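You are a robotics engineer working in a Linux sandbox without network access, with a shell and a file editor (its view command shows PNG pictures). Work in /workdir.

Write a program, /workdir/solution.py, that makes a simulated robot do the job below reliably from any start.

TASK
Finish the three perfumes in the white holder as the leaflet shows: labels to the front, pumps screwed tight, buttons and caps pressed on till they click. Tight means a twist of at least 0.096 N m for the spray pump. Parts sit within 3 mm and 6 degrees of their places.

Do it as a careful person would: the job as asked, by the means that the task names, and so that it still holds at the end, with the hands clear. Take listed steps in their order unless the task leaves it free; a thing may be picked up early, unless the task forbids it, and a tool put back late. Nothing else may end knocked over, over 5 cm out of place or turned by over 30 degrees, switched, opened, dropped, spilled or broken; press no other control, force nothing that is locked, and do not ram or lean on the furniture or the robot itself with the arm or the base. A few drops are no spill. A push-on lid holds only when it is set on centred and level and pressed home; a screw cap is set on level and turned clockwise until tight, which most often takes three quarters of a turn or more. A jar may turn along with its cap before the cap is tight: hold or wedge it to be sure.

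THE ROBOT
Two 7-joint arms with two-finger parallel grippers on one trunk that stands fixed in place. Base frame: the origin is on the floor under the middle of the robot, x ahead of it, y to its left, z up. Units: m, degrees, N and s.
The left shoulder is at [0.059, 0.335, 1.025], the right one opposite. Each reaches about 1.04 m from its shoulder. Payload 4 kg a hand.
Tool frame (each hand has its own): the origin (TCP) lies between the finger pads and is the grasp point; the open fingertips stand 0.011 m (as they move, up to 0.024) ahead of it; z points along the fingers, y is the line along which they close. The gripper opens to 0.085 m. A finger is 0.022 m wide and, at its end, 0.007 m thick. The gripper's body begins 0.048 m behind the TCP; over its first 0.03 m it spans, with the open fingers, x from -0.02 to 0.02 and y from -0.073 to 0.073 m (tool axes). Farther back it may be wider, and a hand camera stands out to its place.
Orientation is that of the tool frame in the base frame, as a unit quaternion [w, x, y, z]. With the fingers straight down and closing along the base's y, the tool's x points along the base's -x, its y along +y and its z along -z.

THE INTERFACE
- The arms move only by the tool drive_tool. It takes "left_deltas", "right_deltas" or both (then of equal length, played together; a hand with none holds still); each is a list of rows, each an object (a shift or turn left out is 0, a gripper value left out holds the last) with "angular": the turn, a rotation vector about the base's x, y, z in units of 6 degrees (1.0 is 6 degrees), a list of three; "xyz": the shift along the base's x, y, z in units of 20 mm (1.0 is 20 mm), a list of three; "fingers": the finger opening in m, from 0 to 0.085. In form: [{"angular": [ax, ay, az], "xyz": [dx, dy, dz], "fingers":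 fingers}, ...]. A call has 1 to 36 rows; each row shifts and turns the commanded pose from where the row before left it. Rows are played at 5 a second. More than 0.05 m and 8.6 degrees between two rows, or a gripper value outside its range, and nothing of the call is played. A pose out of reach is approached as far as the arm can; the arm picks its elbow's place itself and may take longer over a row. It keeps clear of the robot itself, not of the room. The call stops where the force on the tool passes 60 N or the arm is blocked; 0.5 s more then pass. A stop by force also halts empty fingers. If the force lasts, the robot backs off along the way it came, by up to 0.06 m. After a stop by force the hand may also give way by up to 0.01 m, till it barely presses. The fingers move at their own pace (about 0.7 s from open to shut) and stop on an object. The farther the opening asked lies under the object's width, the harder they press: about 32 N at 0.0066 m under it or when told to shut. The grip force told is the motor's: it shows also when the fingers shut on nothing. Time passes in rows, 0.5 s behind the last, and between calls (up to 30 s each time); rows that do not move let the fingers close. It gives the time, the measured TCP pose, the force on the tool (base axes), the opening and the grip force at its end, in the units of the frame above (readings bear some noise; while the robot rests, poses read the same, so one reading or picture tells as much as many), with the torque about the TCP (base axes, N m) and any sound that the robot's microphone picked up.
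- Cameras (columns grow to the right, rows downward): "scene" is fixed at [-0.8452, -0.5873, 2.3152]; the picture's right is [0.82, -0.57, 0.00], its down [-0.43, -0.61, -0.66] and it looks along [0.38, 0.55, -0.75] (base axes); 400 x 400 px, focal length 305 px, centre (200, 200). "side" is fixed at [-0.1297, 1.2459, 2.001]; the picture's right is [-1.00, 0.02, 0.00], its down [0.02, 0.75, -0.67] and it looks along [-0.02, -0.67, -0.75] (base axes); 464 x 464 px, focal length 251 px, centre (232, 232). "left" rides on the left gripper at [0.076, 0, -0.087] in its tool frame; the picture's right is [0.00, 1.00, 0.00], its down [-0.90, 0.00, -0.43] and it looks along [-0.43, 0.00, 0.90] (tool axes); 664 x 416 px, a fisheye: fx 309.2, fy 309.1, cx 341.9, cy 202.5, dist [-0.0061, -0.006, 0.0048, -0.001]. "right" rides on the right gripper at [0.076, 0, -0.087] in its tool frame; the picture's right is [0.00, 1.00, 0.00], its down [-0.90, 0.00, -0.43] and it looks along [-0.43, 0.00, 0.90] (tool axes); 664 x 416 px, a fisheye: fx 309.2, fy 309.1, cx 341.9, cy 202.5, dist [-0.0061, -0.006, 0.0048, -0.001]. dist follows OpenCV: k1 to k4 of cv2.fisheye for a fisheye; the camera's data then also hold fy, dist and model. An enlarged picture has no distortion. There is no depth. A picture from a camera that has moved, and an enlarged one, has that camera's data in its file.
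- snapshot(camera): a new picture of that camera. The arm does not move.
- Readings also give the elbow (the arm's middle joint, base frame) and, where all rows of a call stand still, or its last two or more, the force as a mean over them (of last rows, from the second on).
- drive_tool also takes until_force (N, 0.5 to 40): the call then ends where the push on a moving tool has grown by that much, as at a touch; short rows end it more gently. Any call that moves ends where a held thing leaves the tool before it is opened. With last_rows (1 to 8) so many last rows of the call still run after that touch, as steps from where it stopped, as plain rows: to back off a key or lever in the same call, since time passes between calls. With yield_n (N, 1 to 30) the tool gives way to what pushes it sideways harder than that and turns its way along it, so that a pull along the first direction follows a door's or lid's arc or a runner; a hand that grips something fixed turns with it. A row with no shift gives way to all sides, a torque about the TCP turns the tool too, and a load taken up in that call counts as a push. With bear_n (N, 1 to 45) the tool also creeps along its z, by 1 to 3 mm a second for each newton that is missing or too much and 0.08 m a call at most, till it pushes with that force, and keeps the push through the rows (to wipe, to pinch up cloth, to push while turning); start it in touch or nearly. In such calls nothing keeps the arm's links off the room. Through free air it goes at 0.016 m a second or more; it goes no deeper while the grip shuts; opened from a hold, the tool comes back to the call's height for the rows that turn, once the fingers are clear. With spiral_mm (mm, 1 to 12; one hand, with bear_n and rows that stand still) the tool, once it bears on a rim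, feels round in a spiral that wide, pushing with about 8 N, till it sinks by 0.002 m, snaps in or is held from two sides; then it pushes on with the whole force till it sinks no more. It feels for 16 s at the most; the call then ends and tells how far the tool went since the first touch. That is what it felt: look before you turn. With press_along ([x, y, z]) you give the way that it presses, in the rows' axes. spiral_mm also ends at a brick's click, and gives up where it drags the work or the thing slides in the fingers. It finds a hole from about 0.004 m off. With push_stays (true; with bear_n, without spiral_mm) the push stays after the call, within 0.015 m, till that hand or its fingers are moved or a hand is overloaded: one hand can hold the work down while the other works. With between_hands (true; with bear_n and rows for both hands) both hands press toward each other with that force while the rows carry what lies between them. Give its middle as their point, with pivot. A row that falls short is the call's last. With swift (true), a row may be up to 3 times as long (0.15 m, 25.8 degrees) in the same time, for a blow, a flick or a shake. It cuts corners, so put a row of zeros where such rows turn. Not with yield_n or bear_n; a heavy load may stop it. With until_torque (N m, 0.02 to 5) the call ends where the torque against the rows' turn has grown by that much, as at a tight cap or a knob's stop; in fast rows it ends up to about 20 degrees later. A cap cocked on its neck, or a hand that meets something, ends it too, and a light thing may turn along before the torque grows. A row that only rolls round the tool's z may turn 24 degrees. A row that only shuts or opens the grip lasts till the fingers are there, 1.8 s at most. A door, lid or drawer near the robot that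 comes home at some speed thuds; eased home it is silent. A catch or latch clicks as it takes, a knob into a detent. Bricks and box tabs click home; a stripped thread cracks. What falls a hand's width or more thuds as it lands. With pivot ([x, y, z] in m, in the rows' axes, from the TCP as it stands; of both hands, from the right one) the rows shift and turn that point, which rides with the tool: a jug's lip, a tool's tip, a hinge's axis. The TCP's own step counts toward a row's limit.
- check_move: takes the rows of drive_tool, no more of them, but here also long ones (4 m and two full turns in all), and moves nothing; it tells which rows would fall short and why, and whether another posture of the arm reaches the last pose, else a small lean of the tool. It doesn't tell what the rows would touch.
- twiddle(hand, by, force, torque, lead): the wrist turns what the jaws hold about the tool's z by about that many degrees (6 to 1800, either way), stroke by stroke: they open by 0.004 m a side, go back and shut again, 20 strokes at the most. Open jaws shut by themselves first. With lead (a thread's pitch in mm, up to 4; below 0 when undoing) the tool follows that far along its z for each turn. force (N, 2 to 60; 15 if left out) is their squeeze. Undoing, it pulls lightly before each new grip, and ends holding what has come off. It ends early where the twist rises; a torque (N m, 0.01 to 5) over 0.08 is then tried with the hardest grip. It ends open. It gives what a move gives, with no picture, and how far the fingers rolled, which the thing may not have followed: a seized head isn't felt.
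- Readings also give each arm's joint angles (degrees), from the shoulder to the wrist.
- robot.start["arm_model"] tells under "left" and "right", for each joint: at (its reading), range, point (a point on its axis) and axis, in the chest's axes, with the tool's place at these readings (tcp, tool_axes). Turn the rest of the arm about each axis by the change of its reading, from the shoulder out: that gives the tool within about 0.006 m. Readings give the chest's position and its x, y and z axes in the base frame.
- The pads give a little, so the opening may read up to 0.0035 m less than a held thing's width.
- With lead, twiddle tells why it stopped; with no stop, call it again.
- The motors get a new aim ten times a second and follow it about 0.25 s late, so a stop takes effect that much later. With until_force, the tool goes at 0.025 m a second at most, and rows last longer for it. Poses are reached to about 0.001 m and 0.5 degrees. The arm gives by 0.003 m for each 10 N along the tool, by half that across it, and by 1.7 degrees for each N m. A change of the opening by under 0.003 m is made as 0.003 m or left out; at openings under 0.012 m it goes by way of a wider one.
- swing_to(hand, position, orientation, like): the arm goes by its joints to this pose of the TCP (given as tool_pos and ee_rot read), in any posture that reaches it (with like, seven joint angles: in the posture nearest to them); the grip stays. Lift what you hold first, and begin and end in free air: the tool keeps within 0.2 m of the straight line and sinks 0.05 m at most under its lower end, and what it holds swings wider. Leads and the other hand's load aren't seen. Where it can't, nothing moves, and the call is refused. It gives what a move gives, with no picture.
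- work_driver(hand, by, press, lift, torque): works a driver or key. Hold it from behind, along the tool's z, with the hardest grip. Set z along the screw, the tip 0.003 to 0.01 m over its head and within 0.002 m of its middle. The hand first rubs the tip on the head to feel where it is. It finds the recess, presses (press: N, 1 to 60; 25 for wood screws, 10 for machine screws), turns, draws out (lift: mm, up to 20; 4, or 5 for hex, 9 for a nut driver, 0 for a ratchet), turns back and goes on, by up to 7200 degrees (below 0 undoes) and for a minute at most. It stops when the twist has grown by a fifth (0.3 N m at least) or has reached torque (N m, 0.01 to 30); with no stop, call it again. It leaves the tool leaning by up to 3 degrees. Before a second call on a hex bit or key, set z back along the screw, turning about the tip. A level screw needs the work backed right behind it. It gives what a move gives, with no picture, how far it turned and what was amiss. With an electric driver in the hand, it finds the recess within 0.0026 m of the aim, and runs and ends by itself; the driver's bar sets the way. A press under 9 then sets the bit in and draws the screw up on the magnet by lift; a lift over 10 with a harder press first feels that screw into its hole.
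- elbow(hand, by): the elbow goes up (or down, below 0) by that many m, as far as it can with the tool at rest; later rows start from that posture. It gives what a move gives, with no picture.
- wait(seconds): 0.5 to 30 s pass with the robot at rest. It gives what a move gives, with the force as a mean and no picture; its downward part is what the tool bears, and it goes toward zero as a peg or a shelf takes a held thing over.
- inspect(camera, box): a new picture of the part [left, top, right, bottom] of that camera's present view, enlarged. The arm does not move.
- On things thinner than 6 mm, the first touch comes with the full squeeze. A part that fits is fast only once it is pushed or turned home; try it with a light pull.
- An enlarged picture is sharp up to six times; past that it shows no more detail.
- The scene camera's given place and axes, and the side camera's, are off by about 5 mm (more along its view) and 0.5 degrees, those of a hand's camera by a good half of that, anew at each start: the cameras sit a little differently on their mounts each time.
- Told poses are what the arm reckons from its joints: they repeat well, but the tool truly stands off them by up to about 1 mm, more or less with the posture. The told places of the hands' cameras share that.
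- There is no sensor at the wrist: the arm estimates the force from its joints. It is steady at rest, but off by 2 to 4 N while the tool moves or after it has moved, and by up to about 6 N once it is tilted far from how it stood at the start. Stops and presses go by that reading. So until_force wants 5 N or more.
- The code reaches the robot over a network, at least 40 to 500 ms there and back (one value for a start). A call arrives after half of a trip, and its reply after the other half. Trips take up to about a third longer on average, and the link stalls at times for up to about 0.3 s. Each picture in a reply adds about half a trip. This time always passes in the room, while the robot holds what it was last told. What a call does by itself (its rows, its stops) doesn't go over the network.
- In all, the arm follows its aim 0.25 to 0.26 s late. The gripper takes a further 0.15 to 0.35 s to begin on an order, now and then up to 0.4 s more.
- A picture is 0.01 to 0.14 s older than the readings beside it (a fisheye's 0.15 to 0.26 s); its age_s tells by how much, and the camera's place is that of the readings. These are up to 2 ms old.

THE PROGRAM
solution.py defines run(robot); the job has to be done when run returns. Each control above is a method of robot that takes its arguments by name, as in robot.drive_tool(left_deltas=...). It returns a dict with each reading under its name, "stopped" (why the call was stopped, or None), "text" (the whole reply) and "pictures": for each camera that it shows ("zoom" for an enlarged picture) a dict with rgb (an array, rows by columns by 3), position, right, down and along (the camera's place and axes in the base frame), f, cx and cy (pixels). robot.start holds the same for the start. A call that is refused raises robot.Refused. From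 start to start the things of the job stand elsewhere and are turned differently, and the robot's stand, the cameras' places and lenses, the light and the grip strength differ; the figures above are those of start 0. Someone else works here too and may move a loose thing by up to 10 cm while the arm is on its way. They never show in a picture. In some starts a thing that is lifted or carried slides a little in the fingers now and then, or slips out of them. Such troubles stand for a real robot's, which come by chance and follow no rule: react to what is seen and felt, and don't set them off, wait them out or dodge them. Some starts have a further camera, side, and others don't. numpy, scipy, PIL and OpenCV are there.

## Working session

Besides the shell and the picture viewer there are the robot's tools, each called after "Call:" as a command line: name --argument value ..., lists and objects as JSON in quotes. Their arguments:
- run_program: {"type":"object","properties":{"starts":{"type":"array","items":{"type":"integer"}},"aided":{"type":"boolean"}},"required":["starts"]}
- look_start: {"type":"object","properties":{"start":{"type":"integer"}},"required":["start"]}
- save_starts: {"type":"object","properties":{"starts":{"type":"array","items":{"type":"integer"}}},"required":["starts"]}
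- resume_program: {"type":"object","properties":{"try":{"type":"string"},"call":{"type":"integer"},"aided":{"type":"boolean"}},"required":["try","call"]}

Start 0 reads:
t: 0.0
left_tool_pos: [0.4759, 0.262, 0.9991]
left_ee_rot: [0.0, 0.0, 1.0, 0.0]
left_contact_force: [0.0, 0.0, 0.0]
left_ft_torque: [0.0, 0.0, 0.0]
left_width: 0.0852
left_gripper_force: 0.0
left_joint angles: [-9.7, 20.1, -25.9, 93.1, 9.2, 68.9, 161.8]
left_elbow: [0.1989, 0.3601, 1.421]
right_tool_pos: [0.5126, -0.181, 0.9938]
right_ee_rot: [0.0, 0.0, 1.0, 0.0]
right_contact_force: [0.0, 0.0, 0.0]
right_ft_torque: [0.0, 0.0, 0.0]
right_width: 0.0852
right_gripper_force: 0.0
right_joint angles: [-10.4, 32.9, -47.8, 82.6, 24.6, 75.2, 141.0]
right_elbow: [0.2801, -0.3781, 1.381]
chest position: [-0.0, -0.0, 1.0247]
chest axes: [[1.0, 0.0, 0.0], [0.0, 1.0, 0.0], [0.0, 0.0, 1.0]]
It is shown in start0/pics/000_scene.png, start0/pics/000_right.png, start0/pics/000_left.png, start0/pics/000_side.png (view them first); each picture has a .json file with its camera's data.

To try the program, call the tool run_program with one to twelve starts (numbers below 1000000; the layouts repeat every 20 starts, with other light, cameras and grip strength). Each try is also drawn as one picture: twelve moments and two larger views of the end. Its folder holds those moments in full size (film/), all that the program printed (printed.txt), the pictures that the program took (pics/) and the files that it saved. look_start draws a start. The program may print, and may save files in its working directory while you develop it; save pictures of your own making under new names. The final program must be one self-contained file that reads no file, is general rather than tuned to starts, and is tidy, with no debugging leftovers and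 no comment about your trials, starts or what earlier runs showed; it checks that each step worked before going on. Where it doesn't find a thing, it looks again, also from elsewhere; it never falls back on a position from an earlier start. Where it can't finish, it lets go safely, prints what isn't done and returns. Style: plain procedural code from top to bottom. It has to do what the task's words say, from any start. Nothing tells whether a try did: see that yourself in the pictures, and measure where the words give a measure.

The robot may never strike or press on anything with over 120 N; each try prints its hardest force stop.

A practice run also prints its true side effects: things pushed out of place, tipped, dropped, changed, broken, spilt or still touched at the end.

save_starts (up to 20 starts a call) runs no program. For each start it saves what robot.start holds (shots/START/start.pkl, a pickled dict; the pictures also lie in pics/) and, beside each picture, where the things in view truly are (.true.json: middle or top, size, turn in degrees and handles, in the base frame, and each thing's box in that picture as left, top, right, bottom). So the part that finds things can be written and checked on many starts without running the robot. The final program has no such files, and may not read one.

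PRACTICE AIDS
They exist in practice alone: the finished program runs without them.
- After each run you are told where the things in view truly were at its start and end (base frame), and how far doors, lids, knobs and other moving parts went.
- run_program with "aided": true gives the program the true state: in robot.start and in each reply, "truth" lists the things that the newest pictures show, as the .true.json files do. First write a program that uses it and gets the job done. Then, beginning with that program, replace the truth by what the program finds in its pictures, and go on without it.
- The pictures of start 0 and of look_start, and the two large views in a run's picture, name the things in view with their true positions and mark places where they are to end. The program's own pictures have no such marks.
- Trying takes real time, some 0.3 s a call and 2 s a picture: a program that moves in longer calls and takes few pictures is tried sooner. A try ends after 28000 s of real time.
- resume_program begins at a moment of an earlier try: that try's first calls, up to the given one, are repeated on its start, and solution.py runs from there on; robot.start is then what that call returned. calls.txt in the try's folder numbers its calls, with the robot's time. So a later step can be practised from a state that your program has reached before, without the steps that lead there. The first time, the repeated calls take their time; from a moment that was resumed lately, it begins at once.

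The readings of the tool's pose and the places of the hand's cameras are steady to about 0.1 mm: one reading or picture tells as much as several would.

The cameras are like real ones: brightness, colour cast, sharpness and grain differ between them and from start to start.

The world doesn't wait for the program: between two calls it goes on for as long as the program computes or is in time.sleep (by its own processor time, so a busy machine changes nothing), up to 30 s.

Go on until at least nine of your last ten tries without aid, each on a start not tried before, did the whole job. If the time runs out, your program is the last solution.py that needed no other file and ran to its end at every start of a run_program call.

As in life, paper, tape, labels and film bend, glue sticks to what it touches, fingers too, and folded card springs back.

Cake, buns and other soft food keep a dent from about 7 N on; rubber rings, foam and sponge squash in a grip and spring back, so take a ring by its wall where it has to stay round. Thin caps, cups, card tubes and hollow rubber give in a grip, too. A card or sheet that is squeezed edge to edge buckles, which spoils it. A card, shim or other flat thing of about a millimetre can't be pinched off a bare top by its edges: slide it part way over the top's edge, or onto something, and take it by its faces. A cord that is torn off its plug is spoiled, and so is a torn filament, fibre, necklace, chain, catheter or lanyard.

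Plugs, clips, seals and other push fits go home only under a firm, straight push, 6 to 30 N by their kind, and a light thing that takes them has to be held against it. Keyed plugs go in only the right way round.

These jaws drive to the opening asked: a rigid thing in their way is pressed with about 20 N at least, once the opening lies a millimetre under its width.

```bash
cd /workdir; ls -laR . | head -50; cat start0/pics/*.json; nproc; free -g; python3 -V
```

```text
.:
total 16
drwxr-xr-x  4 agent agent 4096 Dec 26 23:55 .
drwxr-xr-x 22 root  root  4096 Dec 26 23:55 ..
drwxr-xr-x  2 agent agent 4096 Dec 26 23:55 pics
drwxr-xr-x  3 agent agent 4096 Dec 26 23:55 start0

./pics:
total 8
drwxr-xr-x 2 agent agent 4096 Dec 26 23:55 .
drwxr-xr-x 4 agent agent 4096 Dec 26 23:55 ..

./start0:
total 12
drwxr-xr-x 3 agent agent 4096 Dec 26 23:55 .
drwxr-xr-x 4 agent agent 4096 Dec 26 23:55 ..
drwxr-xr-x 2 agent agent 4096 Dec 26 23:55 pics

./start0/pics:
total 1516
drwxr-xr-x 2 agent agent   4096 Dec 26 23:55 .
drwxr-xr-x 3 agent agent   4096 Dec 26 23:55 ..
-rw-r--r-- 1 agent agent    271 Jan  1  1970 000_left.json
-rw-r--r-- 1 agent agent 415188 Jan  1  1970 000_left.png
-rw-r--r-- 1 agent agent    272 Jan  1  1970 000_right.json
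-rw-r--r-- 1 agent agent 413169 Jan  1  1970 000_right.png
-rw-r--r-- 1 agent agent    199 Jan  1  1970 000_scene.json
-rw-r--r-- 1 agent agent 315487 Jan  1  1970 000_scene.png
-rw-r--r-- 1 agent agent    197 Jan  1  1970 000_side.json
-rw-r--r-- 1 agent agent 373422 Jan  1  1970 000_side.png
{"position": [0.3992, 0.2615, 1.0872], "right": [0.0003, 1.0, -0.0003], "down": [0.9024, -0.0001, 0.431], "along": [0.431, -0.0004, -0.9024], "f": 309.2, "cx": 341.9, "cy": 202.5, "fy": 309.1, "dist": [-0.0061, -0.006, 0.0048, -0.001], "model": "fisheye", "age_s": 0.222}{"position": [0.4354, -0.1808, 1.0805], "right": [0.0004, 1.0, 0.0009], "down": [0.9021, -0.0008, 0.4314], "along": [0.4314, 0.0006, -0.9021], "f": 309.2, "cx": 341.9, "cy": 202.5, "fy": 309.1, "dist": [-0.0061, -0.006, 0.0048, -0.001], "model": "fisheye", "age_s": 0.227}{"position": [-0.8452, -0.5873, 2.3152], "right": [0.8218, -0.5697, 0.0], "down": [-0.4263, -0.6149, -0.6634], "along": [0.378, 0.5452, -0.7482], "f": 305.1, "cx": 200.0, "cy": 200.0, "age_s": 0.128}{"position": [-0.1297, 1.2459, 2.001], "right": [-0.9997, 0.0228, 0.0], "down": [0.017, 0.7462, -0.6655], "along": [-0.0151, -0.6654, -0.7464], "f": 251.0, "cx": 232.0, "cy": 232.0, "age_s": 0.106}2
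               total        used        free      shared  buff/cache   available
Mem:               3           0           3           0           0           3
Swap:              0           0           0
Python 3.13.15
```

View /workdir/start0/pics/000_scene.png

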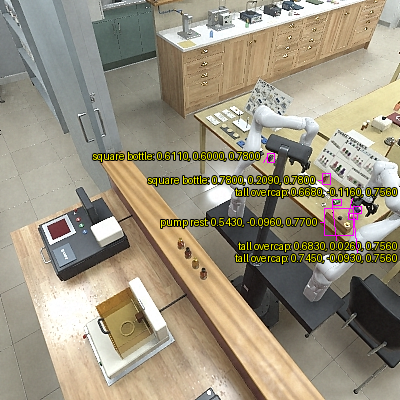

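View /workdir/start0/pics/000_right.png

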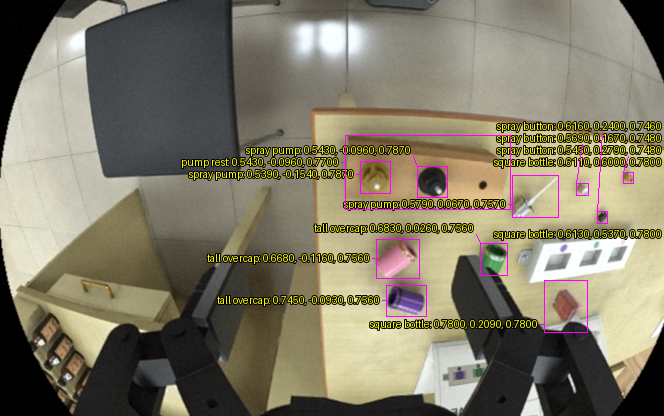

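View /workdir/start0/pics/000_left.png

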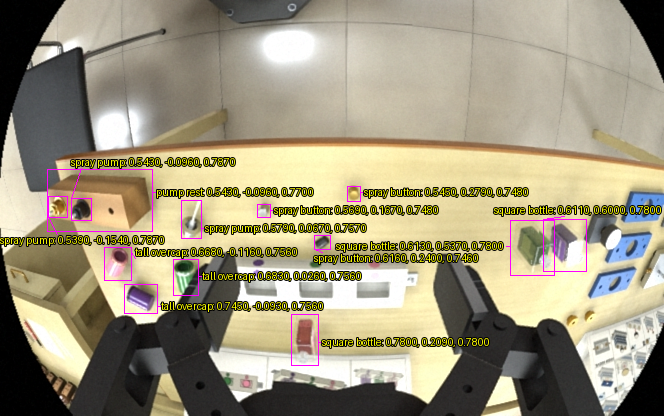

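View /workdir/start0/pics/000_side.png

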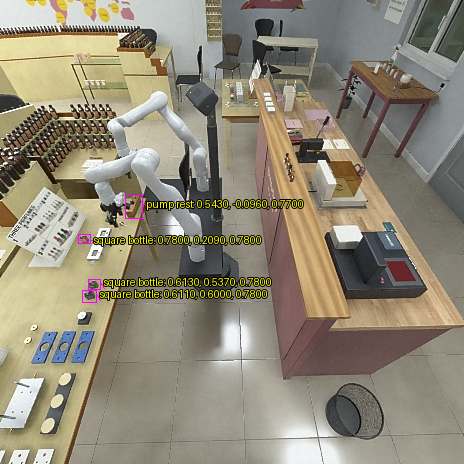

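Call:
save_starts --starts '[0,1,2,3,4,5,6,7,8,9,10,11,12,13,14,15,16,17,18,19]'

```text
shots/0: start.pkl, pics/000_scene.true.json, pics/000_right.true.json, pics/000_left.true.json, pics/000_side.true.json
shots/1: start.pkl, pics/000_scene.true.json, pics/000_right.true.json, pics/000_left.true.json, pics/000_side.true.json
shots/2: start.pkl, pics/000_scene.true.json, pics/000_right.true.json, pics/000_left.true.json, pics/000_side.true.json
shots/3: start.pkl, pics/000_scene.true.json, pics/000_right.true.json, pics/000_left.true.json, pics/000_side.true.json
shots/4: start.pkl, pics/000_scene.true.json, pics/000_right.true.json, pics/000_left.true.json, pics/000_side.true.json
shots/5: start.pkl, pics/000_scene.true.json, pics/000_right.true.json, pics/000_left.true.json, pics/000_side.true.json
shots/6: start.pkl, pics/000_scene.true.json, pics/000_right.true.json, pics/000_left.true.json, pics/000_side.true.json
shots/7: start.pkl, pics/000_scene.true.json, pics/000_right.true.json, pics/000_left.true.json, pics/000_side.true.json
shots/8: start.pkl, pics/000_scene.true.json, pics/000_right.true.json, pics/000_left.true.json, pics/000_side.true.json
shots/9: start.pkl, pics/000_scene.true.json, pics/000_right.true.json, pics/000_left.true.json, pics/000_side.true.json
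shots/10: start.pkl, pics/000_scene.true.json, pics/000_right.true.json, pics/000_left.true.json, pics/000_side.true.json
shots/11: start.pkl, pics/000_scene.true.json, pics/000_right.true.json, pics/000_left.true.json, pics/000_side.true.json
shots/12: start.pkl, pics/000_scene.true.json, pics/000_right.true.json, pics/000_left.true.json, pics/000_side.true.json
shots/13: start.pkl, pics/000_scene.true.json, pics/000_right.true.json, pics/000_left.true.json, pics/000_side.true.json
shots/14: start.pkl, pics/000_scene.true.json, pics/000_right.true.json, pics/000_left.true.json, pics/000_side.true.json
shots/15: start.pkl, pics/000_scene.true.json, pics/000_right.true.json, pics/000_left.true.json, pics/000_side.true.json
shots/16: start.pkl, pics/000_scene.true.json, pics/000_right.true.json, pics/000_left.true.json, pics/000_side.true.json
shots/17: start.pkl, pics/000_scene.true.json, pics/000_right.true.json, pics/000_left.true.json, pics/000_side.true.json
shots/18: start.pkl, pics/000_scene.true.json, pics/000_right.true.json, pics/000_left.true.json, pics/000_side.true.json
shots/19: start.pkl, pics/000_scene.true.json, pics/000_right.true.json, pics/000_left.true.json, pics/000_side.true.json
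```

```bash
cd /workdir; ls -la shots/0 shots/0/pics; cat shots/0/pics/000_left.true.json; echo; python3 -c "
import pickle
s=pickle.load(open('shots/0/start.pkl','rb'))
for k,v in s.items():
    if k=='pictures':
        for c,p in v.items(): print(c,{a:(b if a!='rgb' else b.shape) for a,b in p.items()})
    else: print(k,repr(v))
"; pip list 2>/dev/null
```

```text
shots/0:
total 2736
drwxr-xr-x  3 agent agent    4096 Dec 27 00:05 .
drwxr-xr-x 22 agent agent    4096 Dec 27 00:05 ..
drwxr-xr-x  2 agent agent    4096 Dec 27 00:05 pics
-rw-r--r--  1 agent agent 2788460 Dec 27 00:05 start.pkl

shots/0/pics:
total 1508
drwxr-xr-x 2 agent agent   4096 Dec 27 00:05 .
drwxr-xr-x 3 agent agent   4096 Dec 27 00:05 ..
-rw-r--r-- 1 agent agent    271 Jan  1  1970 000_left.json
-rw-r--r-- 1 agent agent 407760 Jan  1  1970 000_left.png
-rw-r--r-- 1 agent agent   2252 Jan  1  1970 000_left.true.json
-rw-r--r-- 1 agent agent    272 Jan  1  1970 000_right.json
-rw-r--r-- 1 agent agent 406273 Jan  1  1970 000_right.png
-rw-r--r-- 1 agent agent   2257 Jan  1  1970 000_right.true.json
-rw-r--r-- 1 agent agent    199 Jan  1  1970 000_scene.json
-rw-r--r-- 1 agent agent 306283 Jan  1  1970 000_scene.png
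-rw-r--r-- 1 agent agent   2054 Jan  1  1970 000_scene.true.json
-rw-r--r-- 1 agent agent    197 Jan  1  1970 000_side.json
-rw-r--r-- 1 agent agent 373265 Jan  1  1970 000_side.png
-rw-r--r-- 1 agent agent   1991 Jan  1  1970 000_side.true.json
{"time_s": 0.0, "things": [{"name": "square bottle", "centre": [0.78, 0.209, 0.78], "size": [0.046, 0.03, 0.08], "yaw": -178.0, "tilt": 0, "foot_top_z": [0.74, 0.82], "box": [291, 314, 318, 365]}, {"name": "square bottle", "centre": [0.613, 0.537, 0.78], "size": [0.046, 0.03, 0.08], "yaw": -172.0, "tilt": 0, "foot_top_z": [0.74, 0.82], "box": [510, 220, 554, 275]}, {"name": "square bottle", "centre": [0.611, 0.6, 0.78], "size": [0.046, 0.03, 0.08], "yaw": 16.0, "tilt": 0, "foot_top_z": [0.74, 0.82], "box": [543, 219, 586, 271]}, {"name": "spray pump", "centre": [0.539, -0.154, 0.787], "size": [0.03, 0.03, 0.082], "yaw": -94.0, "tilt": 0, "foot_top_z": [0.746, 0.828], "box": [48, 196, 67, 217]}, {"name": "spray button", "centre": [0.545, 0.279, 0.748], "size": [0.013, 0.013, 0.016], "yaw": -57.0, "tilt": 0, "foot_top_z": [0.74, 0.756], "box": [347, 186, 360, 201]}, {"name": "tall overcap", "centre": [0.668, -0.116, 0.756], "size": [0.032, 0.032, 0.046], "yaw": 134.0, "tilt": 90, "foot_top_z": [0.74, 0.772], "box": [104, 247, 131, 280]}, {"name": "spray pump", "centre": [0.579, 0.067, 0.757], "size": [0.03, 0.03, 0.082], "yaw": -81.0, "tilt": 104, "foot_top_z": [0.73, 0.785], "box": [181, 200, 201, 238]}, {"name": "spray button", "centre": [0.569, 0.167, 0.748], "size": [0.013, 0.013, 0.016], "yaw": -61.0, "tilt": 0, "foot_top_z": [0.74, 0.756], "box": [257, 204, 270, 217]}, {"name": "tall overcap", "centre": [0.683, 0.026, 0.756], "size": [0.032, 0.032, 0.046], "yaw": 174.0, "tilt": 90, "foot_top_z": [0.74, 0.772], "box": [173, 259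, 198, 295]}, {"name": "spray pump", "centre": [0.543, -0.096, 0.787], "size": [0.03, 0.03, 0.082], "yaw": -94.0, "tilt": 0, "foot_top_z": [0.746, 0.828], "box": [71, 198, 91, 220]}, {"name": "spray button", "centre": [0.616, 0.24, 0.746], "size": [0.013, 0.013, 0.016], "yaw": 130.0, "tilt": 90, "foot_top_z": [0.74, 0.753], "box": [314, 235, 330, 249]}, {"name": "tall overcap", "centre": [0.745, -0.093, 0.756], "size": [0.032, 0.032, 0.046], "yaw": -113.0, "tilt": 90, "foot_top_z": [0.74, 0.772], "box": [124, 284, 157, 313]}, {"name": "pump rest", "centre": [0.543, -0.096, 0.77], "size": [0.17, 0.05, 0.06], "yaw": -94.0, "tilt": 0, "foot_top_z": [0.74, 0.8], "box": [47, 169, 152, 231]}]}
stopped None
text 't: 0.0\nleft_tool_pos: [0.4759, 0.262, 0.9991]\nleft_ee_rot: [0.0, 0.0, 1.0, 0.0]\nleft_contact_force: [0.0, 0.0, 0.0]\nleft_ft_torque: [0.0, 0.0, 0.0]\nleft_width: 0.0852\nleft_gripper_force: 0.0\nleft_joint angles: [-9.7, 20.1, -25.9, 93.1, 9.2, 68.9, 161.8]\nleft_elbow: [0.1989, 0.3601, 1.421]\nright_tool_pos: [0.5126, -0.181, 0.9938]\nright_ee_rot: [0.0, 0.0, 1.0, 0.0]\nright_contact_force: [0.0, 0.0, 0.0]\nright_ft_torque: [0.0, 0.0, 0.0]\nright_width: 0.0852\nright_gripper_force: 0.0\nright_joint angles: [-10.4, 32.9, -47.8, 82.6, 24.6, 75.2, 141.0]\nright_elbow: [0.2801, -0.3781, 1.381]\nchest position: [-0.0, -0.0, 1.0247]\nchest axes: [[1.0, 0.0, 0.0], [0.0, 1.0, 0.0], [0.0, 0.0, 1.0]]'
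t 0.0
left_tool_pos [0.4759, 0.262, 0.9991]
left_ee_rot [0.0, 0.0, 1.0, 0.0]
left_contact_force [0.0, 0.0, 0.0]
left_ft_torque [0.0, 0.0, 0.0]
left_width 0.0852
left_gripper_force 0.0
left_joint angles [-9.7, 20.1, -25.9, 93.1, 9.2, 68.9, 161.8]
left_elbow [0.1989, 0.3601, 1.421]
right_tool_pos [0.5126, -0.181, 0.9938]
right_ee_rot [0.0, 0.0, 1.0, 0.0]
right_contact_force [0.0, 0.0, 0.0]
right_ft_torque [0.0, 0.0, 0.0]
right_width 0.0852
right_gripper_force 0.0
right_joint angles [-10.4, 32.9, -47.8, 82.6, 24.6, 75.2, 141.0]
right_elbow [0.2801, -0.3781, 1.381]
chest position [-0.0, -0.0, 1.0247]
chest axes [[1.0, 0.0, 0.0], [0.0, 1.0, 0.0], [0.0, 0.0, 1.0]]
scene {'position': array([-0.8452, -0.5873,  2.3152]), 'right': array([ 0.8218, -0.5697,  0.    ]), 'down': array([-0.4263, -0.6149, -0.6634]), 'along': array([ 0.378 ,  0.5452, -0.7482]), 'f': 305.1, 'cx': 200.0, 'cy': 200.0, 'age_s': 0.128, 'rgb': (400, 400, 3)}
right {'position': array([ 0.4354, -0.1808,  1.0805]), 'right': array([4.e-04, 1.e+00, 9.e-04]), 'down': array([ 9.021e-01, -8.000e-04,  4.314e-01]), 'along': array([ 4.314e-01,  6.000e-04, -9.021e-01]), 'f': 309.2, 'cx': 341.9, 'cy': 202.5, 'fy': 309.1, 'dist': array([-0.0061, -0.006 ,  0.0048, -0.001 ]), 'model': 'fisheye', 'age_s': 0.227, 'rgb': (416, 664, 3)}
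left {'position': array([0.3992, 0.2615, 1.0872]), 'right': array([ 3.e-04,  1.e+00, -3.e-04]), 'down': array([ 9.024e-01, -1.000e-04,  4.310e-01]), 'along': array([ 4.310e-01, -4.000e-04, -9.024e-01]), 'f': 309.2, 'cx': 341.9, 'cy': 202.5, 'fy': 309.1, 'dist': array([-0.0061, -0.006 ,  0.0048, -0.001 ]), 'model': 'fisheye', 'age_s': 0.222, 'rgb': (416, 664, 3)}
side {'position': array([-0.1297,  1.2459,  2.001 ]), 'right': array([-0.9997,  0.0228,  0.    ]), 'down': array([ 0.017 ,  0.7462, -0.6655]), 'along': array([-0.0151, -0.6654, -0.7464]), 'f': 251.0, 'cx': 232.0, 'cy': 232.0, 'age_s': 0.106, 'rgb': (464, 464, 3)}
arm_model {'left': {'at': [-9.71, 20.1, -25.89, 93.13, 9.24, 68.88, 161.84], 'range': [[-175.0, 175.0], [-126.0, 126.0], [-175.0, 175.0], [2.0, 145.0], [-175.0, 175.0], [-117.0, 117.0], [-175.0, 175.0]], 'point': [[0.06, 0.33, -0.1284], [0.0591, 0.3353, 0.0], [0.1293, 0.3538, 0.1976], [0.1989, 0.3599, 0.3961], [0.3821, 0.2932, 0.322], [0.476, 0.2623, 0.2839], [0.476, 0.2621, 0.1165]], 'axis': [[0.0, 0.0, -1.0], [-0.1687, 0.9857, 0.0], [0.3387, 0.058, 0.9391], [0.2524, 0.9559, -0.15], [0.8866, -0.2905, -0.3599], [0.3113, 0.9503, -0.0002], [0.0004, -0.0004, -1.0]], 'slides': [False, False, False, False, False, False, False], 'tcp': [0.476, 0.262, -0.0256], 'tool_axes': [[-1.0, -0.0003, -0.0004], [-0.0003, 1.0, -0.0004], [0.0004, -0.0004, -1.0]]}, 'right': {'at': [-10.39, 32.91, -47.79, 82.61, 24.59, 75.24, 140.96], 'range': [[-175.0, 175.0], [-126.0, 126.0], [-175.0, 175.0], [2.0, 145.0], [-175.0, 175.0], [-117.0, 117.0], [-175.0, 175.0]], 'point': [[0.06, -0.33, -0.1284], [0.059, -0.3353, 0.0], [0.1703, -0.3622, 0.1766], [0.2796, -0.3778, 0.3558], [0.4331, -0.246, 0.3054], [0.5126, -0.1813, 0.2785], [0.5126, -0.1811, 0.111]], 'axis': [[0.0, 0.0, 1.0], [0.1803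, 0.9836, 0.0], [-0.5344, 0.0979, -0.8395], [-0.4905, 0.773, 0.4024], [-0.7513, -0.6091, 0.2541], [-0.6297, 0.7768, 0.0], [-0.0006, -0.0005, 1.0]], 'slides': [False, False, False, False, False, False, False], 'tcp': [0.5126, -0.181, -0.031], 'tool_axes': [[-1.0, 0.0001, -0.0006], [0.0001, 1.0, 0.0005], [0.0006, 0.0005, -1.0]]}}
```

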